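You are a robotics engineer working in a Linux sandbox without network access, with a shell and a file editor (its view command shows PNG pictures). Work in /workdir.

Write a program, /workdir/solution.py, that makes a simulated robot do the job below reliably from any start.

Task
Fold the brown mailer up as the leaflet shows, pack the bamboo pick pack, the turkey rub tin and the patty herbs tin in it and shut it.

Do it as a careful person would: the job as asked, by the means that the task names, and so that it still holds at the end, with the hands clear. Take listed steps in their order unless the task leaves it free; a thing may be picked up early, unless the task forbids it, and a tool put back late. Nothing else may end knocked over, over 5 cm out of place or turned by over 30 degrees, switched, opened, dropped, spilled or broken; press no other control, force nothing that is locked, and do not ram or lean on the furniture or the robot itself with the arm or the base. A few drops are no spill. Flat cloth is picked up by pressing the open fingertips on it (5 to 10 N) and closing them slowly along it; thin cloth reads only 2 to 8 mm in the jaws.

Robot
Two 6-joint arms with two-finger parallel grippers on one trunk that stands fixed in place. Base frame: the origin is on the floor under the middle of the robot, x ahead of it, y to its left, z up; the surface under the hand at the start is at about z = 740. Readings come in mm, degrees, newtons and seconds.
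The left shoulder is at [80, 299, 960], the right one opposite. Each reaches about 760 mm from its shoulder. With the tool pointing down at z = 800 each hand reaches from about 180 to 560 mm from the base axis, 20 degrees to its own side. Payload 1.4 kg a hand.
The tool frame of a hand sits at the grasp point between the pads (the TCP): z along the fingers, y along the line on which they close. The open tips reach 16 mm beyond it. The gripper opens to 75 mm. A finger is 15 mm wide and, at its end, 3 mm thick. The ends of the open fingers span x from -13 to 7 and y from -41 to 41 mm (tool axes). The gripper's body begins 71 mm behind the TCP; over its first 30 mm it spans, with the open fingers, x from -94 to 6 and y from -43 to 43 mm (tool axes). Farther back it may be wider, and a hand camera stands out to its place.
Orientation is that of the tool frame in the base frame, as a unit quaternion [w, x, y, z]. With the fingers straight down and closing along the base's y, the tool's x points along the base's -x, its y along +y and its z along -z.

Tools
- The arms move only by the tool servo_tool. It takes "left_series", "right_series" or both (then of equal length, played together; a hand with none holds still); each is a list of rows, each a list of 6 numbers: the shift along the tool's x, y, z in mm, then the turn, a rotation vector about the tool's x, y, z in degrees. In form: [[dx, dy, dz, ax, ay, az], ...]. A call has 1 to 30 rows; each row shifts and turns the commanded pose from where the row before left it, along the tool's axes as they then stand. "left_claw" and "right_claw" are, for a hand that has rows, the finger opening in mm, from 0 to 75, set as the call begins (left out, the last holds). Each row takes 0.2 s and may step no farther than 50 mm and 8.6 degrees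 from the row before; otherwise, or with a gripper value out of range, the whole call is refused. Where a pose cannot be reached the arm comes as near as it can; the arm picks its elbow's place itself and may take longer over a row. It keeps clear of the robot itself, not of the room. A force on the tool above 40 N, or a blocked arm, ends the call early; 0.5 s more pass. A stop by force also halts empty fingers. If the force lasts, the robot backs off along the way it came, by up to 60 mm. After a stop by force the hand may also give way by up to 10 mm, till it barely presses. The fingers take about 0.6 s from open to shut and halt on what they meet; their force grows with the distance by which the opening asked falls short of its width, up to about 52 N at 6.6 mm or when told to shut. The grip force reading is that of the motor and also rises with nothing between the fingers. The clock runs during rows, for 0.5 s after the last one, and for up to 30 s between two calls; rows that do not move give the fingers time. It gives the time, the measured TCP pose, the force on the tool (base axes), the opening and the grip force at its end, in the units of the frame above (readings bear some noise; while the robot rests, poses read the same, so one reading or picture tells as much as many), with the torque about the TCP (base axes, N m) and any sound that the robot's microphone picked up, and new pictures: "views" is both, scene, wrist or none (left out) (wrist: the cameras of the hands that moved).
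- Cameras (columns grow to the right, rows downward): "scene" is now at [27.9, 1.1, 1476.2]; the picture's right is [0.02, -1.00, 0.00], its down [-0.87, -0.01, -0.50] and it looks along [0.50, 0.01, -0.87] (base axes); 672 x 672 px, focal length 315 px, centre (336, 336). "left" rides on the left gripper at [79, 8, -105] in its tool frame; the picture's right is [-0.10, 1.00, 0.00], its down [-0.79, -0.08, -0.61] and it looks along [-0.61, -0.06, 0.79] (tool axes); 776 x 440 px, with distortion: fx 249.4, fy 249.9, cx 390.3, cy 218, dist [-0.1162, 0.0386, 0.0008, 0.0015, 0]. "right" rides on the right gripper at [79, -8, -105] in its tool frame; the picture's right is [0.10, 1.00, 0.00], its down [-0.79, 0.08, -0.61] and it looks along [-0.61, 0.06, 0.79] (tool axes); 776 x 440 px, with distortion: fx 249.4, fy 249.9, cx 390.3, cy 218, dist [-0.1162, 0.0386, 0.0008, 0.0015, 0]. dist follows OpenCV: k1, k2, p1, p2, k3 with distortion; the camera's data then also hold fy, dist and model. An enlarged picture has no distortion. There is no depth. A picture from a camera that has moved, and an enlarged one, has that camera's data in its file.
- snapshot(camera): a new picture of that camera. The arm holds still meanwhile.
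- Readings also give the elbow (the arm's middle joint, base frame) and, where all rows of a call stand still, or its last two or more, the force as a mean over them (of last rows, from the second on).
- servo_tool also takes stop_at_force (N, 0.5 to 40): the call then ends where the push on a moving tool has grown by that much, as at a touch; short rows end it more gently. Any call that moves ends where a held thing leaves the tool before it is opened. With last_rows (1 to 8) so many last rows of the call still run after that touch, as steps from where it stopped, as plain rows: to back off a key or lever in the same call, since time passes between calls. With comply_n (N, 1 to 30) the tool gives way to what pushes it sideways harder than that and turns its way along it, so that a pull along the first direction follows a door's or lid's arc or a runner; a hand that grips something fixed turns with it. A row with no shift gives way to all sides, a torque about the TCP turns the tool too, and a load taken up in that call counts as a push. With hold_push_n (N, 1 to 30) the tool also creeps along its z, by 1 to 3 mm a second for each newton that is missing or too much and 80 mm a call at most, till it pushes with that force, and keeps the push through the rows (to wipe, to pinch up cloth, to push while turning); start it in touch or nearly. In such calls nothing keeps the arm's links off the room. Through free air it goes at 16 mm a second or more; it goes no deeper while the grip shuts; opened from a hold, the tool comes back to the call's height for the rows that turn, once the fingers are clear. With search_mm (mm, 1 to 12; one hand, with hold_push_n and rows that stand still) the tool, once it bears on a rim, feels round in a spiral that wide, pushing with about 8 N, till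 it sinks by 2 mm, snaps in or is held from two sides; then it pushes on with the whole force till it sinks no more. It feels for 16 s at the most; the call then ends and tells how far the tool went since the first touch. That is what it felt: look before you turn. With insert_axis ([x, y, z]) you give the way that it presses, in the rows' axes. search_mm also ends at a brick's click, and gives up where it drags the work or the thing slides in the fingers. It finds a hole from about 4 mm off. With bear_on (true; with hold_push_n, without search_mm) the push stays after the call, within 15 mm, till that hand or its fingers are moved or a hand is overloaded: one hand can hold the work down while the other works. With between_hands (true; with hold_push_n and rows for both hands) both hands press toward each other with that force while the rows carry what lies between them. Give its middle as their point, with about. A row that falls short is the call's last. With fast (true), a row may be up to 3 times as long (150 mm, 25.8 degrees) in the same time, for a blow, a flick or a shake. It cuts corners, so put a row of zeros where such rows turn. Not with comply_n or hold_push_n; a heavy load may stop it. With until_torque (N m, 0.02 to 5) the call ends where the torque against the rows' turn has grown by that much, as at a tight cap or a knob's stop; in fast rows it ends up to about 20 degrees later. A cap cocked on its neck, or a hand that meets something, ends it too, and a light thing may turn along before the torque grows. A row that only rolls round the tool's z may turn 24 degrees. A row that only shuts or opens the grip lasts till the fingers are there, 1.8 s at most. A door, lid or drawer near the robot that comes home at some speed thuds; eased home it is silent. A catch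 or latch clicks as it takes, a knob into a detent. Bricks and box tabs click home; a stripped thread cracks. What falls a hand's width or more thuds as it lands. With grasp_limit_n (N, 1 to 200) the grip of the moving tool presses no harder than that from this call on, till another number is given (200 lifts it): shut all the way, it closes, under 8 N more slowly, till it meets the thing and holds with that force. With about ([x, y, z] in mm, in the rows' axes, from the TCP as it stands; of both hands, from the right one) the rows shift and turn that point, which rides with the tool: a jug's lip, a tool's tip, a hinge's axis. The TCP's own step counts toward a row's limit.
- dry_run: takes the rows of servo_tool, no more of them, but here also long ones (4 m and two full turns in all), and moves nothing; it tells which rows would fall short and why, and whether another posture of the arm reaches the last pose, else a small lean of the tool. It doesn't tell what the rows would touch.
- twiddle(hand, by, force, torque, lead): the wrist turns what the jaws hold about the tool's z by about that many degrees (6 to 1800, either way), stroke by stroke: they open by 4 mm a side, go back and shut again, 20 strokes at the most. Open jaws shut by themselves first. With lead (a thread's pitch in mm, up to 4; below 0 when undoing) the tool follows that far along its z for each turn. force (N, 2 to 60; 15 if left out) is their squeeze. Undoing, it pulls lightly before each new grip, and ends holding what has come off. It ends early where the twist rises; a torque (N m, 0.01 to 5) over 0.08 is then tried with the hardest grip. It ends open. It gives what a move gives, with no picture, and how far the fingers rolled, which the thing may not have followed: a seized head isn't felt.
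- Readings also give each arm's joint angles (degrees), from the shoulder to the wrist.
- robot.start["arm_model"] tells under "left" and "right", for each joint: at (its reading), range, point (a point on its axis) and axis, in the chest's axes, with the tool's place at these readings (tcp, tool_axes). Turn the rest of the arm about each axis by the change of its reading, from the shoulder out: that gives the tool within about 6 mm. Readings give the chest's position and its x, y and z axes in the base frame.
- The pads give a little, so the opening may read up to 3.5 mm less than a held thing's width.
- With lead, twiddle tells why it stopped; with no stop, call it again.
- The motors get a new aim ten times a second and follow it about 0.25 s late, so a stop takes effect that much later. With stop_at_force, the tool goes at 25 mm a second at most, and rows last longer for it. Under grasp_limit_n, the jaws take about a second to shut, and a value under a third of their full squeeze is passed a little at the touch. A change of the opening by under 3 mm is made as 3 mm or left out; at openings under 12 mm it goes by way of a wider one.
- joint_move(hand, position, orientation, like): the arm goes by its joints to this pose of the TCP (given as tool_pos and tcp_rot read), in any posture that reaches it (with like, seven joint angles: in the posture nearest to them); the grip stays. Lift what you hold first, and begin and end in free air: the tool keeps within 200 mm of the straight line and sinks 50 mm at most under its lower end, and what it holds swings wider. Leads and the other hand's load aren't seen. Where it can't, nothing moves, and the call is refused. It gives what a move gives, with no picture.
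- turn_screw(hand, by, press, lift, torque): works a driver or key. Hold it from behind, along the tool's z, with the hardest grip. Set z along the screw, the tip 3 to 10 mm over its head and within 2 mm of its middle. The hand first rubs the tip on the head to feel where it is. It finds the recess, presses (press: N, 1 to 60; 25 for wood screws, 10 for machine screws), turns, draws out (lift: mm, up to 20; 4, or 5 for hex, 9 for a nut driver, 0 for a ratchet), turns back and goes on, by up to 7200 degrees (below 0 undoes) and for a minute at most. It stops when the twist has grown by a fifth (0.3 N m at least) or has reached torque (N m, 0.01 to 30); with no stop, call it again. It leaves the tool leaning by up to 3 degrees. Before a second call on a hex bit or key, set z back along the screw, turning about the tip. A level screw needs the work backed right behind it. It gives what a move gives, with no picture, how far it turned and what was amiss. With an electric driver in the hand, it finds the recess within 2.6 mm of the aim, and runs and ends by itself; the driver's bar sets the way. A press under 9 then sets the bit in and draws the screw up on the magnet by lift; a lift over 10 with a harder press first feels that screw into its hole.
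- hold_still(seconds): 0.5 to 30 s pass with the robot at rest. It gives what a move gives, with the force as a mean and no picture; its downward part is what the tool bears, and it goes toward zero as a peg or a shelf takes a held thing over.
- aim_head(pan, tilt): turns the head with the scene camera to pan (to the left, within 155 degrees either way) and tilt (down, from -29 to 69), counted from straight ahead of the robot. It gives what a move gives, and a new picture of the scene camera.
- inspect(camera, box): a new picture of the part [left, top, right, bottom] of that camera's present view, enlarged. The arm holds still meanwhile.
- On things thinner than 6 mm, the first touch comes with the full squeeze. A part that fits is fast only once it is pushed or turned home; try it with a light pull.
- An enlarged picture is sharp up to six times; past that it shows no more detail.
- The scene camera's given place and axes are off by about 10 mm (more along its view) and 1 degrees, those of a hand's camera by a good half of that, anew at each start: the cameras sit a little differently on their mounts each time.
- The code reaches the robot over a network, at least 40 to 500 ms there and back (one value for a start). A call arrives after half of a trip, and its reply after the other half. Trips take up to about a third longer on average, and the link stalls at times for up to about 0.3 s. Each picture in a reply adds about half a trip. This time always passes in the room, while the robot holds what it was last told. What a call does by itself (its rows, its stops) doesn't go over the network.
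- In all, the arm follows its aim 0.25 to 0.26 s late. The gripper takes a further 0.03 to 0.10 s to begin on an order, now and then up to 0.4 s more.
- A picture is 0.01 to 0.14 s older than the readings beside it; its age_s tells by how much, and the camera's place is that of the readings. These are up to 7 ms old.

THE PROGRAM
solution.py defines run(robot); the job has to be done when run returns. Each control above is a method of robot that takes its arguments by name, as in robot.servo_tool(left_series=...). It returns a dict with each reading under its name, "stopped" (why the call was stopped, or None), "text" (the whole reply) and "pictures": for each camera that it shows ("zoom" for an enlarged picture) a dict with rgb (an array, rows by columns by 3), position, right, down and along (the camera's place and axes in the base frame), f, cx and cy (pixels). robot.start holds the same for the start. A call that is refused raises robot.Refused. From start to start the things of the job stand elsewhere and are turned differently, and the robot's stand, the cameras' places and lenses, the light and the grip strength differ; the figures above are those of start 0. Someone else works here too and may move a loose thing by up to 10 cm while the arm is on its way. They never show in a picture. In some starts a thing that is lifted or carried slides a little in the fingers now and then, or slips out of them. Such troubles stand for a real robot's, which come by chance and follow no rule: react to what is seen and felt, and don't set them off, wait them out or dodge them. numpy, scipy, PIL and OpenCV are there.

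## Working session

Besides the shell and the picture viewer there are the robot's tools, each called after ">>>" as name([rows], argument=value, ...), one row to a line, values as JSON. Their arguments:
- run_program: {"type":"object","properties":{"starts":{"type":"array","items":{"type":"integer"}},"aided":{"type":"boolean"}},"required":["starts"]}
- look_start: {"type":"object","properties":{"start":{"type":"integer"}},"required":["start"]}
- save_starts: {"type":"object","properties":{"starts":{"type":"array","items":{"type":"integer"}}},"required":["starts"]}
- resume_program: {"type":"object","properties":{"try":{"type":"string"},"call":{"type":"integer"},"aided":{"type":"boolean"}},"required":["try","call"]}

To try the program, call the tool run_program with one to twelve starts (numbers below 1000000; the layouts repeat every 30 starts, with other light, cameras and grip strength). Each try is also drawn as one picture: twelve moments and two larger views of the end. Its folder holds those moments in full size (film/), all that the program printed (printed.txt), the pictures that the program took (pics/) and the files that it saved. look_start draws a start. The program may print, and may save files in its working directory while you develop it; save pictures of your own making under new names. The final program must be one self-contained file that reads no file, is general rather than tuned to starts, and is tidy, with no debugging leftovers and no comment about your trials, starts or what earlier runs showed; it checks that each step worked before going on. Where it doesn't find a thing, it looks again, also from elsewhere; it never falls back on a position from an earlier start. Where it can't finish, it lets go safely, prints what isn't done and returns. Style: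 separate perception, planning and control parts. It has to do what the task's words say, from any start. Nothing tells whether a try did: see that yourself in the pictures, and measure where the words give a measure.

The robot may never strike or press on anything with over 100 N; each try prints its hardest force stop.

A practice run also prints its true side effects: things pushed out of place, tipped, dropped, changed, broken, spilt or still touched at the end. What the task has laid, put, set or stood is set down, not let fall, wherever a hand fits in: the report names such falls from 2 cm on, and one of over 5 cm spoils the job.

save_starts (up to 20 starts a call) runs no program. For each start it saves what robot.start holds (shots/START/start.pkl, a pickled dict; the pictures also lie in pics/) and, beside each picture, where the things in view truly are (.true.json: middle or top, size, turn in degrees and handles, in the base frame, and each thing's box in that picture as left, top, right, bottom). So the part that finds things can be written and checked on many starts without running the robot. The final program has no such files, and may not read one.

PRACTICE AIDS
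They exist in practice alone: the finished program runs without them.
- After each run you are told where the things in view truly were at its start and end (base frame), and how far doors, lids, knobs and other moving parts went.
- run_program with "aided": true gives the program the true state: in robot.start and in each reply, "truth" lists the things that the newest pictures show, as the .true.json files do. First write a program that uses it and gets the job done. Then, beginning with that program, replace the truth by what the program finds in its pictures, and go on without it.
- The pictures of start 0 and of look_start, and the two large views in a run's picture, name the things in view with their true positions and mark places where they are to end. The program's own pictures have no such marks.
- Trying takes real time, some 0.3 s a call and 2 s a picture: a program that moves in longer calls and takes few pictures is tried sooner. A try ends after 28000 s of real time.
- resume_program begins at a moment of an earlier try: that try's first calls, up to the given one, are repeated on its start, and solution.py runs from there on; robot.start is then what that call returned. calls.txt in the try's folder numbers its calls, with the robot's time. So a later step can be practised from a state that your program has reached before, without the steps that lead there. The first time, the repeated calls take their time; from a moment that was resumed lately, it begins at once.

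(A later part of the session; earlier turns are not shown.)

>>> run_program(starts=[60,62,65,69,61,63], aided=true)

```text
start 60: the program ran to its end; ended at 814 s after 570 calls; force stops 0; side effects: none; picture: runs/076_start60/film.png
truly, at the start (base frame, mm): brown mailer middle [405.0, 183.0, 741.0], turned 162.0 degrees; bamboo pick pack middle [307.0, -386.0, 749.0], turned 104.0 degrees; brown mailer inside top [404.0, 180.0, 743.0], turned 162.0 degrees; turkey rub tin middle [460.0, 465.0, 750.0], turned 68.0 degrees; patty herbs tin middle [254.0, 386.0, 750.0], turned 116.0 degrees; brown mailer right front ear middle [317.0, 302.0, 741.0], turned to -0.0 degrees (shut 90.0, open 0.0); brown mailer right lid wing middle [247.0, 50.0, 741.0], turned to 0.0 degrees (shut 90.0, open 0.0); brown mailer lid middle [352.0, 17.0, 741.0], turned to -0.0 degrees (shut 90.0, open 0.0); brown mailer tuck flap middle [327.0, -62.0, 741.0], turned to -0.0 degrees (shut 90.0, open 0.0); brown mailer front wall middle [432.0, 267.0, 741.0], turned to 0.0 degrees (shut 90.0, open 0.0); brown mailer right outer wall middle [281.0, 223.0, 741.0], turned to -0.0 degrees (shut 90.0, open 0.0); brown mailer right back ear middle [265.0, 137.0, 741.0], turned to 0.0 degrees (shut 90.0, open 0.0); brown mailer right wall top middle [248.0, 233.0, 741.0], turned to 0.0 degrees (shut 90.0, open 0.0); brown mailer back wall middle [379.0, 99.0, 741.0], turned to -0.0 degrees (shut 90.0, open 0.0); brown mailer right inner wall middle [216.0, 244.0, 741.0], turned to 0.0 degrees (shut 90.0, open 0.0); brown mailer left lid wing middle [457.0, -17.0, 741.0], turned to 0.0 degrees (shut 90.0, open 0.0)
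truly, at the end (base frame, mm): brown mailer left wall top middle [474.0, 108.0, 805.0], turned to 80.6 degrees (shut 90.0, open 0.0); brown mailer right wall top middle [457.0, -82.0, 805.0], turned to 80.6 degrees (shut 90.0, open 0.0); brown mailer right outer wall middle [457.0, -85.0, 773.0], turned to 89.6 degrees (shut 90.0, open 0.0); brown mailer left outer wall middle [475.0, 111.0, 773.0], turned to 89.6 degrees (shut 90.0, open 0.0); brown mailer left inner wall middle [474.0, 104.0, 775.0], turned to 98.6 degrees (shut 90.0, open 0.0); brown mailer right inner wall middle [458.0, -78.0, 775.0], turned to 98.7 degrees (shut 90.0, open 0.0); brown mailer left lid wing middle [475.0, 100.0, 779.0], turned to 89.1 degrees (shut 90.0, open 0.0); brown mailer right lid wing middle [459.0, -74.0, 779.0], turned to 90.9 degrees (shut 90.0, open 0.0)
truly, parts that move: brown mailer right front ear turns from 90 (shut) to 0 (open) degrees: -0 at the start, -0 to 160.8 on the way, 89.5 at the end; brown mailer right lid wing turns from 90 (shut) to 0 (open) degrees: 0 at the start, 0 to 163.8 on the way, 90.9 at the end; brown mailer lid turns from 90 (shut) to 0 (open) degrees: -0 at the start, -30.9 to 91.4 on the way, 91.4 at the end; brown mailer tuck flap turns from 90 (shut) to 0 (open) degrees: -0 at the start, -1.5 to 115.6 on the way, 88.2 at the end; brown mailer front wall turns from 90 (shut) to 0 (open) degrees: 0 at the start, 0 to 90.5 on the way, 89.3 at the end; brown mailer right outer wall turns from 90 (shut) to 0 (open) degrees: -0 at the start, -0 to 90.4 on the way, 89.6 at the end; brown mailer right back ear turns from 90 (shut) to 0 (open) degrees: 0 at the start, -41.3 to 160.7 on the way, 89.5 at the end; brown mailer right wall top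 turns from 90 (shut) to 0 (open) degrees: 0 at the start, 0 to 95.1 on the way, 80.6 at the end

start 62: the program ran to its end; ended at 730 s after 528 calls; force stops 0; side effects: none; picture: runs/076_start62/film.png
truly, at the start (base frame, mm): brown mailer middle [402.0, 73.0, 741.0], turned -95.0 degrees; bamboo pick pack middle [683.0, -179.0, 749.0], turned 89.0 degrees; brown mailer inside top [406.0, 73.0, 743.0], turned -95.0 degrees; turkey rub tin middle [555.0, 317.0, 750.0], turned 122.0 degrees; patty herbs tin middle [694.0, 239.0, 750.0], turned -56.0 degrees; brown mailer right front ear middle [305.0, -39.0, 741.0], turned to -0.0 degrees (shut 90.0, open 0.0); brown mailer right outer wall middle [391.0, -56.0, 741.0], turned to -0.0 degrees (shut 90.0, open 0.0); brown mailer front wall middle [315.0, 81.0, 741.0], turned to -0.0 degrees (shut 90.0, open 0.0); brown mailer right wall top middle [388.0, -91.0, 741.0], turned to 0.0 degrees (shut 90.0, open 0.0); brown mailer right inner wall middle [385.0, -125.0, 741.0], turned to 0.0 degrees (shut 90.0, open 0.0); brown mailer right back ear middle [478.0, -54.0, 741.0], turned to 0.0 degrees (shut 90.0, open 0.0); brown mailer left front ear middle [326.0, 200.0, 741.0], turned to -0.0 degrees (shut 90.0, open 0.0); brown mailer back wall middle [490.0, 66.0, 741.0], turned to -0.0 degrees (shut 90.0, open 0.0); brown mailer left outer wall middle [413.0, 203.0, 741.0], turned to -0.0 degrees (shut 90.0, open 0.0); brown mailer right lid wing middle [567.0, -52.0, 741.0], turned to 0.0 degrees (shut 90.0, open 0.0); brown mailer left inner wall middle [419.0, 272.0, 741.0], turned to 0.0 degrees (shut 90.0, open 0.0)
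truly, at the end (base frame, mm): brown mailer left wall top middle [456.0, 103.0, 805.0], turned to 80.7 degrees (shut 90.0, open 0.0); brown mailer right wall top middle [438.0, -87.0, 805.0], turned to 80.3 degrees (shut 90.0, open 0.0); brown mailer left outer wall middle [456.0, 106.0, 773.0], turned to 89.6 degrees (shut 90.0, open 0.0); brown mailer right outer wall middle [438.0, -90.0, 773.0], turned to 89.6 degrees (shut 90.0, open 0.0); brown mailer left inner wall middle [455.0, 99.0, 775.0], turned to 98.5 degrees (shut 90.0, open 0.0); brown mailer left lid wing middle [456.0, 95.0, 779.0], turned to 89.2 degrees (shut 90.0, open 0.0); brown mailer right inner wall middle [438.0, -83.0, 775.0], turned to 98.9 degrees (shut 90.0, open 0.0); brown mailer right lid wing middle [440.0, -79.0, 779.0], turned to 89.3 degrees (shut 90.0, open 0.0)
truly, parts that move: brown mailer right front ear turns from 90 (shut) to 0 (open) degrees: -0 at the start, -0 to 162.5 on the way, 89.5 at the end; brown mailer right outer wall turns from 90 (shut) to 0 (open) degrees: -0 at the start, -0 to 90.4 on the way, 89.6 at the end; brown mailer front wall turns from 90 (shut) to 0 (open) degrees: -0 at the start, -0 to 91 on the way, 89.3 at the end; brown mailer right wall top turns from 90 (shut) to 0 (open) degrees: 0 at the start, 0 to 94.6 on the way, 80.3 at the end; brown mailer right inner wall turns from 90 (shut) to 0 (open) degrees: 0 at the start, 0 to 105.2 on the way, 98.9 at the end; brown mailer right back ear turns from 90 (shut) to 0 (open) degrees: 0 at the start, -46.9 to 159.7 on the way, 89.5 at the end; brown mailer left front ear turns from 90 (shut) to 0 (open) degrees: -0 at the start, -0 to 168.2 on the way, 89.5 at the end; brown mailer back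 wall turns from 90 (shut) to 0 (open) degrees: -0 at the start, -0 to 153.5 on the way, 91.1 at the end

start 65: the program ran to its end; ended at 1022 s after 621 calls; force stops 0; side effects: none; picture: runs/076_start65/film.png
truly, at the start (base frame, mm): brown mailer middle [437.0, -40.0, 741.0], turned -177.0 degrees; bamboo pick pack middle [281.0, -362.0, 749.0], turned 81.0 degrees; brown mailer inside top [437.0, -44.0, 743.0], turned -177.0 degrees; turkey rub tin middle [516.0, 178.0, 750.0], turned 57.0 degrees; patty herbs tin middle [360.0, 211.0, 750.0], turned -125.0 degrees; brown mailer right back ear middle [322.0, -133.0, 741.0], turned to 0.0 degrees (shut 90.0, open 0.0); brown mailer right outer wall middle [307.0, -47.0, 741.0], turned to -0.0 degrees (shut 90.0, open 0.0); brown mailer right wall top middle [272.0, -49.0, 741.0], turned to 0.0 degrees (shut 90.0, open 0.0); brown mailer right inner wall middle [238.0, -51.0, 741.0], turned to 0.0 degrees (shut 90.0, open 0.0); brown mailer right lid wing middle [336.0, -221.0, 741.0], turned to 0.0 degrees (shut 90.0, open 0.0); brown mailer back wall middle [442.0, -128.0, 741.0], turned to -0.0 degrees (shut 90.0, open 0.0); brown mailer right front ear middle [312.0, 40.0, 741.0], turned to -0.0 degrees (shut 90.0, open 0.0); brown mailer lid middle [446.0, -214.0, 741.0], turned to -0.0 degrees (shut 90.0, open 0.0); brown mailer front wall middle [432.0, 47.0, 741.0], turned to 0.0 degrees (shut 90.0, open 0.0); brown mailer tuck flap middle [451.0, -297.0, 741.0], turned to -0.0 degrees (shut 90.0, open 0.0); brown mailer left back ear middle [561.0, -120.0, 741.0], turned to 0.0 degrees (shut 90.0, open 0.0)
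truly, at the end (base frame, mm): brown mailer left wall top middle [412.0, 83.0, 805.0], turned to 80.9 degrees (shut 90.0, open 0.0); brown mailer right wall top middle [419.0, -107.0, 805.0], turned to 81.0 degrees (shut 90.0, open 0.0); brown mailer left outer wall middle [412.0, 87.0, 773.0], turned to 89.6 degrees (shut 90.0, open 0.0); brown mailer right outer wall middle [419.0, -110.0, 773.0], turned to 89.6 degrees (shut 90.0, open 0.0); brown mailer left inner wall middle [412.0, 80.0, 775.0], turned to 98.4 degrees (shut 90.0, open 0.0); brown mailer left lid wing middle [413.0, 75.0, 779.0], turned to 90.6 degrees (shut 90.0, open 0.0); brown mailer right inner wall middle [419.0, -103.0, 775.0], turned to 98.2 degrees (shut 90.0, open 0.0); brown mailer right lid wing middle [419.0, -97.0, 779.0], turned to 95.2 degrees (shut 90.0, open 0.0); brown mailer front wall middle [358.0, -14.0, 773.0], turned to 89.2 degrees (shut 90.0, open 0.0); brown mailer tuck flap middle [361.0, -14.0, 772.0], turned to 88.5 degrees (shut 90.0, open 0.0)
truly, parts that move: brown mailer right back ear turns from 90 (shut) to 0 (open) degrees: 0 at the start, -55.8 to 162 on the way, 89.5 at the end; brown mailer right outer wall turns from 90 (shut) to 0 (open) degrees: -0 at the start, -0 to 90.4 on the way, 89.6 at the end; brown mailer right wall top turns from 90 (shut) to 0 (open) degrees: 0 at the start, 0 to 94.8 on the way, 81 at the end; brown mailer right inner wall turns from 90 (shut) to 0 (open) degrees: 0 at the start, 0 to 109.7 on the way, 98.2 at the end; brown mailer right lid wing turns from 90 (shut) to 0 (open) degrees: 0 at the start, -1.9 to 165.9 on the way, 95.2 at the end; brown mailer back wall turns from 90 (shut) to 0 (open) degrees: -0 at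 the start, -0 to 156.1 on the way, 91.2 at the end; brown mailer right front ear turns from 90 (shut) to 0 (open) degrees: -0 at the start, -0 to 161.7 on the way, 89.5 at the end; brown mailer lid turns from 90 (shut) to 0 (open) degrees: -0 at the start, -35.2 to 91.2 on the way, 91.1 at the end

start 69: the program ran to its end; ended at 740 s after 507 calls; force stops 0; side effects: none; picture: runs/076_start69/film.png
truly, at the start (base frame, mm): brown mailer middle [469.0, 72.0, 741.0], turned -106.0 degrees; bamboo pick pack middle [495.0, -243.0, 749.0], turned 62.0 degrees; brown mailer inside top [473.0, 71.0, 743.0], turned -106.0 degrees; turkey rub tin middle [356.0, 432.0, 750.0], turned -14.0 degrees; patty herbs tin middle [536.0, 377.0, 750.0], turned 88.0 degrees; brown mailer right front ear middle [353.0, -20.0, 741.0], turned to -0.0 degrees (shut 90.0, open 0.0); brown mailer left front ear middle [418.0, 211.0, 741.0], turned to -0.0 degrees (shut 90.0, open 0.0); brown mailer right wall top middle [424.0, -87.0, 741.0], turned to 0.0 degrees (shut 90.0, open 0.0); brown mailer right inner wall middle [415.0, -120.0, 741.0], turned to 0.0 degrees (shut 90.0, open 0.0); brown mailer right outer wall middle [434.0, -53.0, 741.0], turned to -0.0 degrees (shut 90.0, open 0.0); brown mailer front wall middle [384.0, 96.0, 741.0], turned to 0.0 degrees (shut 90.0, open 0.0); brown mailer left outer wall middle [504.0, 197.0, 741.0], turned to -0.0 degrees (shut 90.0, open 0.0); brown mailer left wall top middle [513.0, 231.0, 741.0], turned to 0.0 degrees (shut 90.0, open 0.0); brown mailer left inner wall middle [522.0, 264.0, 741.0], turned to 0.0 degrees (shut 90.0, open 0.0); brown mailer right back ear middle [520.0, -67.0, 741.0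], turned to 0.0 degrees (shut 90.0, open 0.0); brown mailer left back ear middle [585.0, 164.0, 741.0], turned to 0.0 degrees (shut 90.0, open 0.0)
truly, at the end (base frame, mm): brown mailer right wall top middle [438.0, -91.0, 805.0], turned to 81.0 degrees (shut 90.0, open 0.0); brown mailer right outer wall middle [438.0, -94.0, 773.0], turned to 89.6 degrees (shut 90.0, open 0.0); brown mailer left wall top middle [462.0, 98.0, 805.0], turned to 79.9 degrees (shut 90.0, open 0.0); brown mailer right inner wall middle [438.0, -87.0, 775.0], turned to 98.3 degrees (shut 90.0, open 0.0); brown mailer right lid wing middle [440.0, -83.0, 779.0], turned to 89.6 degrees (shut 90.0, open 0.0); brown mailer left outer wall middle [462.0, 101.0, 773.0], turned to 89.6 degrees (shut 90.0, open 0.0); brown mailer left inner wall middle [462.0, 94.0, 775.0], turned to 99.3 degrees (shut 90.0, open 0.0); brown mailer left lid wing middle [462.0, 90.0, 779.0], turned to 89.1 degrees (shut 90.0, open 0.0)
truly, parts that move: brown mailer right front ear turns from 90 (shut) to 0 (open) degrees: -0 at the start, -0 to 161.1 on the way, 89.5 at the end; brown mailer left front ear turns from 90 (shut) to 0 (open) degrees: -0 at the start, -0 to 166 on the way, 89.5 at the end; brown mailer right wall top turns from 90 (shut) to 0 (open) degrees: 0 at the start, 0 to 95.9 on the way, 81 at the end; brown mailer right inner wall turns from 90 (shut) to 0 (open) degrees: 0 at the start, 0 to 104.1 on the way, 98.3 at the end; brown mailer right outer wall turns from 90 (shut) to 0 (open) degrees: -0 at the start, -0 to 90.4 on the way, 89.6 at the end; brown mailer front wall turns from 90 (shut) to 0 (open) degrees: 0 at the start, 0 to 90.9 on the way, 89.3 at the end; brown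 mailer left outer wall turns from 90 (shut) to 0 (open) degrees: -0 at the start, -0 to 90.4 on the way, 89.6 at the end; brown mailer left wall top turns from 90 (shut) to 0 (open) degrees: 0 at the start, 0 to 98 on the way, 79.9 at the end

start 61: the program ran to its end; ended at 746 s after 543 calls; force stops 0; side effects: none; picture: runs/076_start61/film.png
truly, at the start (base frame, mm): brown mailer middle [469.0, -163.0, 741.0], turned -22.0 degrees; bamboo pick pack middle [327.0, -425.0, 749.0], turned -45.0 degrees; brown mailer inside top [470.0, -159.0, 743.0], turned -22.0 degrees; turkey rub tin middle [429.0, 238.0, 750.0], turned 101.0 degrees; patty herbs tin middle [297.0, 198.0, 750.0], turned -27.0 degrees; brown mailer left inner wall middle [284.0, -89.0, 741.0], turned to 0.0 degrees (shut 90.0, open 0.0); brown mailer left front ear middle [325.0, -199.0, 741.0], turned to -0.0 degrees (shut 90.0, open 0.0); brown mailer left wall top middle [316.0, -102.0, 741.0], turned to 0.0 degrees (shut 90.0, open 0.0); brown mailer left back ear middle [390.0, -38.0, 741.0], turned to 0.0 degrees (shut 90.0, open 0.0); brown mailer left outer wall middle [348.0, -115.0, 741.0], turned to -0.0 degrees (shut 90.0, open 0.0); brown mailer left lid wing middle [432.0, 40.0, 741.0], turned to 0.0 degrees (shut 90.0, open 0.0); brown mailer front wall middle [436.0, -244.0, 741.0], turned to 0.0 degrees (shut 90.0, open 0.0); brown mailer back wall middle [502.0, -81.0, 741.0], turned to -0.0 degrees (shut 90.0, open 0.0); brown mailer lid middle [534.0, -1.0, 741.0], turned to -0.0 degrees (shut 90.0, open 0.0); brown mailer tuck flap middle [565.0, 76.0, 741.0], turned to -0.0 degrees (shut 90.0, open 0.0); brown mailer right front ear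 middle [548.0, -288.0, 741.0], turned to -0.0 degrees (shut 90.0, open 0.0)
truly, at the end (base frame, mm): brown mailer middle [459.0, 8.0, 741.0], turned -97.0 degrees; brown mailer right wall top middle [447.0, -87.0, 805.0], turned to 80.2 degrees (shut 90.0, open 0.0); brown mailer left wall top middle [470.0, 102.0, 805.0], turned to 81.0 degrees (shut 90.0, open 0.0); brown mailer right outer wall middle [447.0, -90.0, 773.0], turned to 89.6 degrees (shut 90.0, open 0.0); brown mailer right inner wall middle [448.0, -83.0, 775.0], turned to 99.1 degrees (shut 90.0, open 0.0); brown mailer right lid wing middle [449.0, -79.0, 779.0], turned to 89.1 degrees (shut 90.0, open 0.0); brown mailer left outer wall middle [470.0, 105.0, 773.0], turned to 89.6 degrees (shut 90.0, open 0.0); brown mailer left inner wall middle [470.0, 98.0, 775.0], turned to 98.2 degrees (shut 90.0, open 0.0); brown mailer left lid wing middle [470.0, 94.0, 779.0], turned to 89.1 degrees (shut 90.0, open 0.0)
truly, parts that move: brown mailer left inner wall turns from 90 (shut) to 0 (open) degrees: 0 at the start, 0 to 108.2 on the way, 98.2 at the end; brown mailer left front ear turns from 90 (shut) to 0 (open) degrees: -0 at the start, -0 to 165.7 on the way, 89.5 at the end; brown mailer left wall top turns from 90 (shut) to 0 (open) degrees: 0 at the start, 0 to 98 on the way, 81 at the end; brown mailer left back ear turns from 90 (shut) to 0 (open) degrees: 0 at the start, -51.1 to 163.4 on the way, 89.5 at the end; brown mailer left outer wall turns from 90 (shut) to 0 (open) degrees: -0 at the start, -0 to 90.4 on the way, 89.6 at the end; brown mailer left lid wing turns from 90 (shut) to 0 (open) degrees: 0 at the start, -14.3 to 160.6 on the way, 89.1 at the end; brown mailer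 front wall turns from 90 (shut) to 0 (open) degrees: 0 at the start, 0 to 91.2 on the way, 89.3 at the end; brown mailer back wall turns from 90 (shut) to 0 (open) degrees: -0 at the start, -0 to 154.7 on the way, 91.1 at the end

start 63: the program ran to its end; ended at 672 s after 491 calls; force stops 0; side effects: none; picture: runs/076_start63/film.png
truly, at the start (base frame, mm): brown mailer middle [429.0, 49.0, 741.0], turned -105.0 degrees; bamboo pick pack middle [516.0, -296.0, 749.0], turned -5.0 degrees; brown mailer inside top [433.0, 48.0, 743.0], turned -105.0 degrees; turkey rub tin middle [603.0, 217.0, 750.0], turned -145.0 degrees; patty herbs tin middle [389.0, 363.0, 750.0], turned 18.0 degrees; brown mailer right front ear middle [315.0, -45.0, 741.0], turned to -0.0 degrees (shut 90.0, open 0.0); brown mailer right outer wall middle [397.0, -77.0, 741.0], turned to -0.0 degrees (shut 90.0, open 0.0); brown mailer right wall top middle [388.0, -111.0, 741.0], turned to 0.0 degrees (shut 90.0, open 0.0); brown mailer front wall middle [344.0, 71.0, 741.0], turned to 0.0 degrees (shut 90.0, open 0.0); brown mailer right inner wall middle [379.0, -144.0, 741.0], turned to 0.0 degrees (shut 90.0, open 0.0); brown mailer left front ear middle [375.0, 187.0, 741.0], turned to -0.0 degrees (shut 90.0, open 0.0); brown mailer right back ear middle [483.0, -89.0, 741.0], turned to 0.0 degrees (shut 90.0, open 0.0); brown mailer left outer wall middle [462.0, 175.0, 741.0], turned to -0.0 degrees (shut 90.0, open 0.0); brown mailer left wall top middle [470.0, 209.0, 741.0], turned to 0.0 degrees (shut 90.0, open 0.0); brown mailer back wall middle [515.0, 27.0, 741.0], turned to -0.0 degrees (shut 90.0, open 0.0); brown mailer left inner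 wall middle [479.0, 242.0, 741.0], turned to 0.0 degrees (shut 90.0, open 0.0)
truly, at the end (base frame, mm): brown mailer left wall top middle [459.0, 88.0, 805.0], turned to 80.3 degrees (shut 90.0, open 0.0); brown mailer right wall top middle [435.0, -101.0, 805.0], turned to 80.0 degrees (shut 90.0, open 0.0); brown mailer left outer wall middle [459.0, 91.0, 773.0], turned to 89.6 degrees (shut 90.0, open 0.0); brown mailer right outer wall middle [434.0, -104.0, 773.0], turned to 89.6 degrees (shut 90.0, open 0.0); brown mailer left inner wall middle [458.0, 84.0, 775.0], turned to 99.0 degrees (shut 90.0, open 0.0); brown mailer left lid wing middle [459.0, 80.0, 779.0], turned to 89.1 degrees (shut 90.0, open 0.0); brown mailer right inner wall middle [435.0, -97.0, 775.0], turned to 99.2 degrees (shut 90.0, open 0.0); brown mailer right lid wing middle [436.0, -93.0, 779.0], turned to 89.1 degrees (shut 90.0, open 0.0); brown mailer front wall middle [390.0, 1.0, 773.0], turned to 89.2 degrees (shut 90.0, open 0.0); brown mailer tuck flap middle [393.0, 1.0, 772.0], turned to 88.4 degrees (shut 90.0, open 0.0)
truly, parts that move: brown mailer right front ear turns from 90 (shut) to 0 (open) degrees: -0 at the start, -0 to 162.3 on the way, 89.5 at the end; brown mailer right outer wall turns from 90 (shut) to 0 (open) degrees: -0 at the start, -0 to 90.4 on the way, 89.6 at the end; brown mailer right wall top turns from 90 (shut) to 0 (open) degrees: 0 at the start, 0 to 94.4 on the way, 80 at the end; brown mailer front wall turns from 90 (shut) to 0 (open) degrees: 0 at the start, 0 to 90.7 on the way, 89.2 at the end; brown mailer right inner wall turns from 90 (shut) to 0 (open) degrees: 0 at the start, 0 to 110.5 on the way, 99.2 at the end; brown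 mailer left front ear turns from 90 (shut) to 0 (open) degrees: -0 at the start, -0 to 164.4 on the way, 89.5 at the end; brown mailer right back ear turns from 90 (shut) to 0 (open) degrees: 0 at the start, -56 to 158.4 on the way, 89.5 at the end; brown mailer left outer wall turns from 90 (shut) to 0 (open) degrees: -0 at the start, -0 to 90.4 on the way, 89.6 at the end
```

```bash
cd /workdir; cp -r src old/src_u3b; for d in runs/076_*; do echo "== $d"; grep -E "Trying|!!|EXC|FAILED|While" $d/log.txt | cut -c1-190; awk '/=== 12/{f=1} f' $d/log.txt | grep -E "stand_lid_up:|roll_tuck:|fork_tuck:|lower_lid|LOOK.*(tuck_in|press)|hand_lid_over:|press_lid_home:|rivals" | grep -v "LOOK.*\(stand\|fork\)" | sed -E 's/BAM\([^)]*\) //; s/ (F|B)[0-9]+//g; s/t=.*//; s/[a-z_]+>([a-z_]+):[0-9]+/\1/' | cut -c1-150 | awk 'NR>0' | tail -19; done 2>&1 | head -150
```

```text
== runs/076_start60
  !! 362 servo_tool stopped in row 6 (right hand): the held thing left the tool; the commanded pose is now the measured one []
Trying to pack the bamboo pick pack: a move was cut short (stopped in row 6 (right hand): the held thing left the tool; the commanded pose is now the measured one)
516 LOOK roll_tuck [439.1  -3.3] -96.1  T87 w-88 | off 9 a0.86  
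529 fork_tuck  r<1,2,-2|-0,-0,0|75.1> [441,0,-96] TUR(38,-15,13) PAT(-34,-16,13) w-88 w+91 T85 L5
534 fork_tuck  r<-1,-1,-1|1,-0,0|75.1> [441,0,-96] TUR(38,-15,13) PAT(-34,-16,13) T85 w-88 L5 w+91
538 fork_tuck  r<1,2,-1|-1,0,-3|65.2> l<1,-3,-0|1,1,-3|2.2> [441,0,-96] TUR(38,-15,13) PAT(-34,-16,13) T84 w-88 L6 w+91
543 lower_lid  r<2,-7,-8|1,1,-4|63.2> [441,0,-97] TUR(38,-14,13) PAT(-33,-15,13) T93 L16 w+91 w-88
544 lower_lid  r<2,-8,-8|-0,1,-4|59.4> [441,0,-97] TUR(38,-15,13) PAT(-33,-16,13) T97 L24 w+91 w-88
545 lower_lid  r<3,-9,-8|-0,1,-4|55.6> [441,0,-97] TUR(38,-15,13) PAT(-33,-16,13) T101 L31 w+91 w-88
546 lower_lid  r<3,-9,-8|0,1,-4|52.4> [440,0,-97] TUR(38,-14,13) PAT(-33,-15,13) T107 L37 w+91 w-88
547 lower_lid  r<2,-10,-9|0,1,-3|49.1> [441,0,-97] TUR(38,-14,13) PAT(-33,-16,13) T111 L44 w+91 w-88
548 lower_lid  r<2,-9,-10|-0,1,-3|45.0> [444,1,-97] TUR(38,-15,13) PAT(-33,-16,13) T116 L51 w+91 w-88
551 LOOK tuck_in [443.5  -6.8] -98.0  L50 T116 w+93 w-88 | off 4 a0.84  
552 lower_lid  r<-4,1,3|2,-1,-2|44.6> [458,4,-98] TUR(38,-16,13) PAT(-35,-17,13) T107 L69 w+91 w-89
555 LOOK tuck_in [457.8  -3.2] -99.3  L69 T113 w+93 w-88 | off 17 a0.88 ERR T+6 
556 hand_lid_over  l<2,-1,-1|-0,-0,0|0.0> [458,4,-98] TUR(38,-16,13) PAT(-35,-17,13) T107 L69 w+91 w-89
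557 hand_lid_over  l<-0,-1,-1|-0,-1,-1|0.0> r<-3,-2,3|-0,2,-2|44.5> [467,7,-97] TUR(37,-17,13) PAT(-36,-18,13) T107 L71 w+91 w-89
562 press_lid_home  l<-4,-4,-2|1,1,-12|0.0> [466,13,-95] TUR(38,-18,13) PAT(-35,-19,13) T88 L91 w-89 w+91
563 press_lid_home  l<-0,-0,-4|-0,-1,2|0.0> [466,13,-95] TUR(38,-18,13) PAT(-35,-19,13) L91 T88 w-89
567 LOOK press_lid_home [466.1   5. ] -96.2  L92 T85 w+93 w-88 | off 17 a0.90  
  rivals [144, 73, 51, -8, -3]
== runs/076_start61
  !! 406 servo_tool stopped in row 3 (left hand): the held thing left the tool; the commanded pose is now the measured one []
Trying to pack the patty herbs tin: a move was cut short (stopped in row 3 (left hand): the held thing left the tool; the commanded pose is now the measured one)
492 LOOK roll_tuck [437.4  -1.6] -96.4  T87 w-90 | off 8 a0.88  
505 fork_tuck  r<0,-0,-1|0,-0,0|75.0> [438,0,-96] TUR(36,-19,13) PAT(-36,-19,13) w-89 w+89 T86 L4
509 fork_tuck  r<-1,-1,-3|1,0,0|75.0> [438,0,-96] TUR(36,-19,13) PAT(-36,-19,13) T86 w-89 L4 w+89
511 fork_tuck  r<1,1,-2|0,0,-3|65.0> l<0,-3,2|1,1,-3|2.0> 
516 lower_lid  r<2,-3,-4|0,1,-5|60.0> [438,0,-97] TUR(37,-19,13) PAT(-36,-20,13) T92 L13 w+89 w-89
517 lower_lid  r<2,-6,-4|1,1,-4|57.2> [438,0,-97] TUR(37,-19,13) PAT(-36,-20,13) T95 L20 w+89 w-89
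518 lower_lid  r<2,-8,-5|0,1,-4|54.5> [438,0,-97] TUR(37,-19,13) PAT(-36,-20,13) T100 L28 w+89 w-89
519 lower_lid  r<2,-9,-6|-0,1,-4|51.0> [438,0,-97] TUR(37,-19,13) PAT(-36,-20,13) T105 L36 w+89 w-89
520 lower_lid  r<3,-10,-7|-0,2,-3|47.2> [438,0,-97] TUR(37,-19,13) PAT(-36,-20,13) T110 L43 w+89 w-89
521 lower_lid  r<2,-10,-9|1,1,-3|43.8> [440,0,-97] TUR(36,-19,13) PAT(-37,-20,13) T114 L51 w+89 w-89
524 LOOK tuck_in [439.6  -4.9] -98.2  L49 T113 w+94 w-88 | off 3 a0.82 ERR w++6 
525 lower_lid  r<-4,-2,3|-0,1,-3|43.2> [451,2,-98] TUR(36,-20,13) PAT(-38,-20,13) T106 L70 w+89 w-89
528 LOOK tuck_in [450.   -2.9] -99.2  L69 T147 w+94 w-89 | off 12 a0.80 ERR T+42 w++6 
529 hand_lid_over  l<-0,2,2|0,0,-1|0.0> [451,2,-98] TUR(36,-20,13) PAT(-38,-20,13) T105 L71 w+89 w-89
530 hand_lid_over  l<-1,-2,-2|0,-1,-1|0.0> r<-4,-2,3|0,1,-2|46.2> [460,5,-97] TUR(36,-22,13) PAT(-39,-22,13) T104 L71 w+89 w-89
535 press_lid_home  l<-4,-2,-2|1,0,-12|0.0> [459,8,-97] TUR(37,-21,13) PAT(-38,-22,13) T88 L91 w-89 w+89
536 press_lid_home  l<-0,0,-1|0,0,-0|0.0> [459,8,-97] TUR(37,-21,13) PAT(-38,-22,13) L91 T88 w-89
540 LOOK press_lid_home [458.2   2.4] -97.5  L90 T86 w+94 w-89 | off 13 a0.91 ERR w++5 
  rivals [134, 72, 55, 10, 16]
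== runs/076_start62
475 LOOK roll_tuck [439.3  -1.4] -96.0  T87 w-89 | off 10 a0.86  
488 fork_tuck  r<0,-0,-1|1,-0,0|74.9> [431,-4,-97] TUR(38,-17,13) PAT(-33,-18,13) w-89 w+89 T81 L7
492 fork_tuck  r<1,-1,-1|0,-0,-0|74.9> [431,-4,-97] TUR(38,-17,13) PAT(-33,-18,13) T81 w-89 L8 w+89
496 fork_tuck  r<0,2,-1|0,-0,-4|67.3> l<-1,-6,-2|1,1,1|2.0> [431,-4,-97] TUR(38,-17,13) PAT(-33,-17,13) T80 L8 w-89 w+89
501 lower_lid  r<2,-6,-7|-0,1,-5|62.4> [431,-4,-97] TUR(38,-16,13) PAT(-33,-17,13) T91 L16 w+89 w-89
502 lower_lid  r<2,-7,-8|0,1,-4|58.7> [431,-4,-97] TUR(38,-17,13) PAT(-33,-18,13) T98 L23 w+89 w-89
503 lower_lid  r<2,-8,-7|-0,1,-4|53.8> [431,-4,-97] TUR(38,-17,13) PAT(-33,-18,13) T104 L29 w+89 w-89
504 lower_lid  r<2,-8,-8|-0,1,-4|50.8> [430,-4,-97] TUR(38,-16,13) PAT(-33,-17,13) T111 L35 w+89 w-89
505 lower_lid  r<2,-9,-9|-0,1,-4|47.9> [430,-4,-97] TUR(38,-16,13) PAT(-33,-17,13) T114 L42 w+89 w-89
506 lower_lid  r<1,-10,-9|-0,1,-4|44.6> [431,-4,-97] TUR(38,-17,13) PAT(-33,-18,13) T119 L50 w+89 w-89
509 LOOK tuck_in [443.1  -6.1] -97.9  L48 T118 w+91 w-89 | off 1 a0.81  
510 lower_lid  r<-5,-0,2|0,1,-3|43.9> [439,-1,-98] TUR(38,-18,13) PAT(-34,-20,13) T113 L69 w+89 w-89
513 LOOK tuck_in [452.   -2.9] -98.8  L68 T142 w+91 w-89 | off 11 a0.85 ERR T+30 
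514 hand_lid_over  l<-0,-2,1|0,0,-1|0.0> [440,-1,-98] TUR(38,-19,13) PAT(-35,-20,13) T111 L69 w+89 w-89
515 hand_lid_over  l<-3,1,-1|1,-1,-2|0.0> r<-5,-2,3|-2,3,-4|43.9> [447,4,-97] TUR(39,-18,13) PAT(-35,-20,13) T109 L71 w+89 w-89
520 press_lid_home  l<-6,-0,0|1,1,-13|0.0> [447,8,-95] TUR(39,-20,13) PAT(-34,-21,13) L91 T88 w-89 w+89
521 press_lid_home  l<-2,-0,-2|0,-1,1|0.0> [447,8,-95] TUR(39,-20,13) PAT(-34,-21,13) L91 T88 w-89
525 LOOK press_lid_home [459.4   5.2] -95.7  L91 T90 w+91 w-89 | off 16 a0.89  
  rivals [140, 74, 61, 9, 11]
== runs/076_start63
437 LOOK roll_tuck [439.2  -3. ] -96.6  T87 w-89 | off 8 a0.88  
450 fork_tuck  r<3,-1,0|-1,-0,-0|74.9> [435,-17,-99] TUR(38,-17,13) PAT(-31,-17,13) w-88 w+88 T85 L6
455 fork_tuck  r<-1,-0,-2|1,-1,-0|74.9> [435,-17,-99] TUR(38,-17,13) PAT(-31,-17,13) T85 w-88 L6 w+88
459 fork_tuck  r<1,0,-2|-1,-0,-3|66.1> l<1,-3,0|0,1,-2|2.1> [435,-17,-99] TUR(37,-17,13) PAT(-31,-17,13) T85 w-88 L6 w+88
464 lower_lid  r<3,-5,-8|-0,0,-4|63.1> [436,-18,-99] TUR(37,-18,13) PAT(-31,-17,13) T95 L14 w+88 w-88
465 lower_lid  r<3,-5,-9|-0,0,-4|57.0> [436,-18,-99] TUR(37,-18,13) PAT(-31,-17,13) T103 L20 w+88 w-88
466 lower_lid  r<3,-6,-7|-0,0,-4|54.2> [436,-18,-99] TUR(37,-18,13) PAT(-31,-18,13) T106 L27 w+88 w-88
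467 lower_lid  r<3,-8,-7|-0,1,-4|50.5> [435,-18,-99] TUR(37,-17,13) PAT(-31,-17,13) T111 L34 w+88 w-88
468 lower_lid  r<4,-8,-8|-1,1,-4|47.7> [436,-18,-99] TUR(37,-18,13) PAT(-31,-18,13) T115 L41 w+88 w-88
469 lower_lid  r<2,-9,-9|0,1,-3|43.3> [437,-17,-100] TUR(38,-19,13) PAT(-31,-19,13) T120 L48 w+88 w-88
472 LOOK tuck_in [442.7  -5.2] -98.1  L47 T119 w+89 w-89 | off 2 a0.85  
473 lower_lid  r<-1,-2,1|-2,3,-5|43.5> [444,-15,-101] TUR(38,-18,13) PAT(-31,-19,13) T114 L70 w+89 w-89
476 LOOK tuck_in [449.7  -3.4] -99.3  L68 T144 w+89 w-89 | off 9 a0.86 ERR T+30 
477 hand_lid_over  l<1,-1,1|0,-0,-0|0.0> [445,-15,-101] TUR(38,-19,13) PAT(-31,-19,13) T113 L70 w+89 w-89
478 hand_lid_over  l<-1,0,-2|0,-1,-1|0.0> r<-2,-4,2|-3,5,-5|43.4> [450,-11,-100] TUR(39,-20,13) PAT(-31,-20,13) T111 L71 w+89 w-89
483 press_lid_home  l<-4,-4,-2|1,1,-12|0.0> [447,-6,-97] TUR(39,-20,13) PAT(-31,-21,13) L91 T88 w-89 w+89
484 press_lid_home  l<-0,-0,-2|0,-0,1|0.0> [447,-6,-97] TUR(40,-20,13) PAT(-31,-21,13) L91 T88 w-89
488 LOOK press_lid_home [452.5   5.4] -95.6  L91 T86 w+89 w-89 | off 16 a0.92  
  rivals [121, 51, 36, -15, -18]
== runs/076_start65
  !! 479 servo_tool stopped in row 4 (left hand): the held thing left the tool; the commanded pose is now the measured one []
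Trying to shut the lid: a move was cut short (stopped in row 4 (left hand): the held thing left the tool; the commanded pose is now the measured one)
  !! 532 servo_tool stopped in row 2 (right hand): the held thing left the tool; the commanded pose is now the measured one []
Trying to shut the lid: a move was cut short (stopped in row 2 (right hand): the held thing left the tool; the commanded pose is now the measured one)
583 LOOK roll_tuck [428.8  -3.3] -97.4  T90 w+83 w-91 | off 4 a0.81 ERR w+-13 
584 fork_tuck  r<2,0,-0|-1,0,-0|74.9> [426,-13,-99] TUR(37,-20,13) PAT(-37,-20,13) w-91 w+95 T92
588 fork_tuck  r<1,0,0|-0,0,-0|74.9> [426,-13,-99] TUR(37,-20,13) PAT(-37,-20,13) T92 w-91 w+95
589 fork_tuck  r<1,1,-1|-0,0,-4|62.4> l<0,-2,2|0,1,-2|2.2> 
594 lower_lid  r<3,-5,-11|1,0,-4|61.8> [427,-13,-99] TUR(37,-19,13) PAT(-36,-21,13) T102 L12 w+95 w-91
595 lower_lid  r<5,-6,-13|0,1,-4|57.0> [425,-14,-99] TUR(36,-19,13) PAT(-37,-20,13) T111 L19 w+95 w-91
596 lower_lid  r<4,-6,-10|0,1,-4|54.1> [425,-14,-99] TUR(37,-19,13) PAT(-37,-20,13) T114 L24 w+95 w-91
597 lower_lid  r<4,-7,-9|-0,1,-4|51.2> [425,-14,-99] TUR(37,-19,13) PAT(-37,-21,13) T118 L30 w+95 w-91
598 lower_lid  r<4,-4,-8|-0,-0,-3|48.6> [422,-13,-98] TUR(37,-20,13) PAT(-37,-19,13) T127 L30 w+95 w-91
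599 lower_lid  r<4,-4,-6|-0,1,-4|45.4> [420,-12,-98] TUR(37,-20,13) PAT(-37,-19,13) T132 L34 w+95 w-91
602 LOOK tuck_in [421.8  -2.7] -96.6  L32 T129 w+83 w-90 | off 8 a0.85 ERR w+-12 
603 lower_lid  r<2,3,3|-0,0,-3|44.8> [416,-12,-100] TUR(38,-19,13) PAT(-37,-19,13) T132 L63 w+95 w-91
606 LOOK tuck_in [418.3  -2.7] -98.2  L62 T131 w+83 w-90 | off 6 a0.88 ERR w+-12 
607 hand_lid_over  l<1,-2,-2|-1,-0,1|0.0> [416,-12,-100] TUR(38,-19,13) PAT(-37,-19,13) T131 L63 w+95 w-91
608 hand_lid_over  l<0,-1,-0|-0,-1,-2|0.0> r<3,1,0|-1,1,-2|44.5> [415,-13,-100] TUR(38,-19,13) PAT(-38,-19,13) T126 L69 w+95 w-91
613 press_lid_home  l<-4,-6,-1|1,1,-13|0.0> [415,-11,-88] TUR(38,-18,13) PAT(-39,-20,13) L91 T88 w-91 w+95
614 press_lid_home  l<-1,-2,-2|-0,-0,1|0.0> [415,-12,-88] TUR(38,-17,13) PAT(-39,-20,13) L91 T88 w-91
618 LOOK press_lid_home [418.1  -1.9] -86.3  L88 T86 w+83 w-90 | off 22 a0.87 ERR w+-12 
  rivals [154, 70, 55, 5, -4]
== runs/076_start69
453 LOOK roll_tuck [438.   -4.5] -97.1  T86 w-89 | off 6 a0.86  
466 fork_tuck  r<2,2,-1|-1,1,-0|74.8> [436,-3,-97] TUR(39,-18,13) PAT(-34,-18,13) w-88 w+90 T84 L7
472 fork_tuck  r<1,-1,3|-1,-0,-1|74.8> [436,-3,-97] TUR(39,-18,13) PAT(-34,-18,13) T84 w-88 L7 w+90
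475 fork_tuck  r<-0,1,-1|-1,1,-4|66.0> l<0,-4,-1|1,1,-1|2.0> [436,-3,-98] TUR(38,-18,13) PAT(-34,-18,13) T83 L8 w-88 w+90
480 lower_lid  r<1,-5,-7|-0,1,-5|62.2> [437,-3,-98] TUR(39,-18,13) PAT(-34,-18,13) T93 L15 w+90 w-88
481 lower_lid  r<1,-7,-7|-1,1,-5|58.5> [437,-3,-98] TUR(39,-18,13) PAT(-34,-18,13) T99 L22 w+90 w-88
482 lower_lid  r<1,-8,-6|-1,1,-4|54.8> [436,-3,-98] TUR(39,-18,13) PAT(-34,-18,13) T103 L29 w+90 w-88
483 lower_lid  r<2,-10,-8|-0,1,-4|52.0> [436,-3,-98] TUR(39,-18,13) PAT(-34,-18,13) T107 L36 w+90 w-88
484 lower_lid  r<2,-10,-8|-1,2,-4|48.2> [436,-3,-98] TUR(39,-18,13) PAT(-34,-18,13) T111 L43 w+90 w-88
485 lower_lid  r<2,-12,-9|-1,2,-4|44.8> [436,-3,-98] TUR(39,-18,13) PAT(-34,-18,13) T116 L50 w+90 w-88
488 LOOK tuck_in [441.6  -8.9] -98.6  L48 T115 w+91 w-89 | off 2 a0.79  
489 lower_lid  r<-2,-3,3|0,1,-3|44.2> [446,-2,-98] TUR(38,-19,13) PAT(-35,-19,13) T106 L70 w+90 w-89
492 LOOK tuck_in [451.1  -7.5] -99.2  L68 T118 w+90 w-89 | off 11 a0.89 ERR T+12 
493 hand_lid_over  l<3,1,-1|-0,-0,0|0.0> [446,-2,-98] TUR(38,-19,13) PAT(-35,-19,13) T105 L70 w+90 w-89
494 hand_lid_over  l<-2,2,-2|0,-1,-1|0.0> r<-3,-5,3|-0,2,-2|44.2> [453,1,-98] TUR(39,-20,13) PAT(-34,-21,13) T105 L71 w+90 w-89
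499 press_lid_home  l<-5,0,-1|1,0,-12|0.0> [450,3,-97] TUR(39,-19,13) PAT(-35,-19,13) L91 T88 w-89 w+90
500 press_lid_home  l<-1,0,-1|0,-0,0|0.0> [450,3,-97] TUR(39,-19,13) PAT(-35,-19,13) L91 T88 w-89
504 LOOK press_lid_home [455.6  -2.4] -98.1  L91 T86 w+90 w-89 | off 9 a0.90  
  rivals [150, 77, 60, 6, 0]
```

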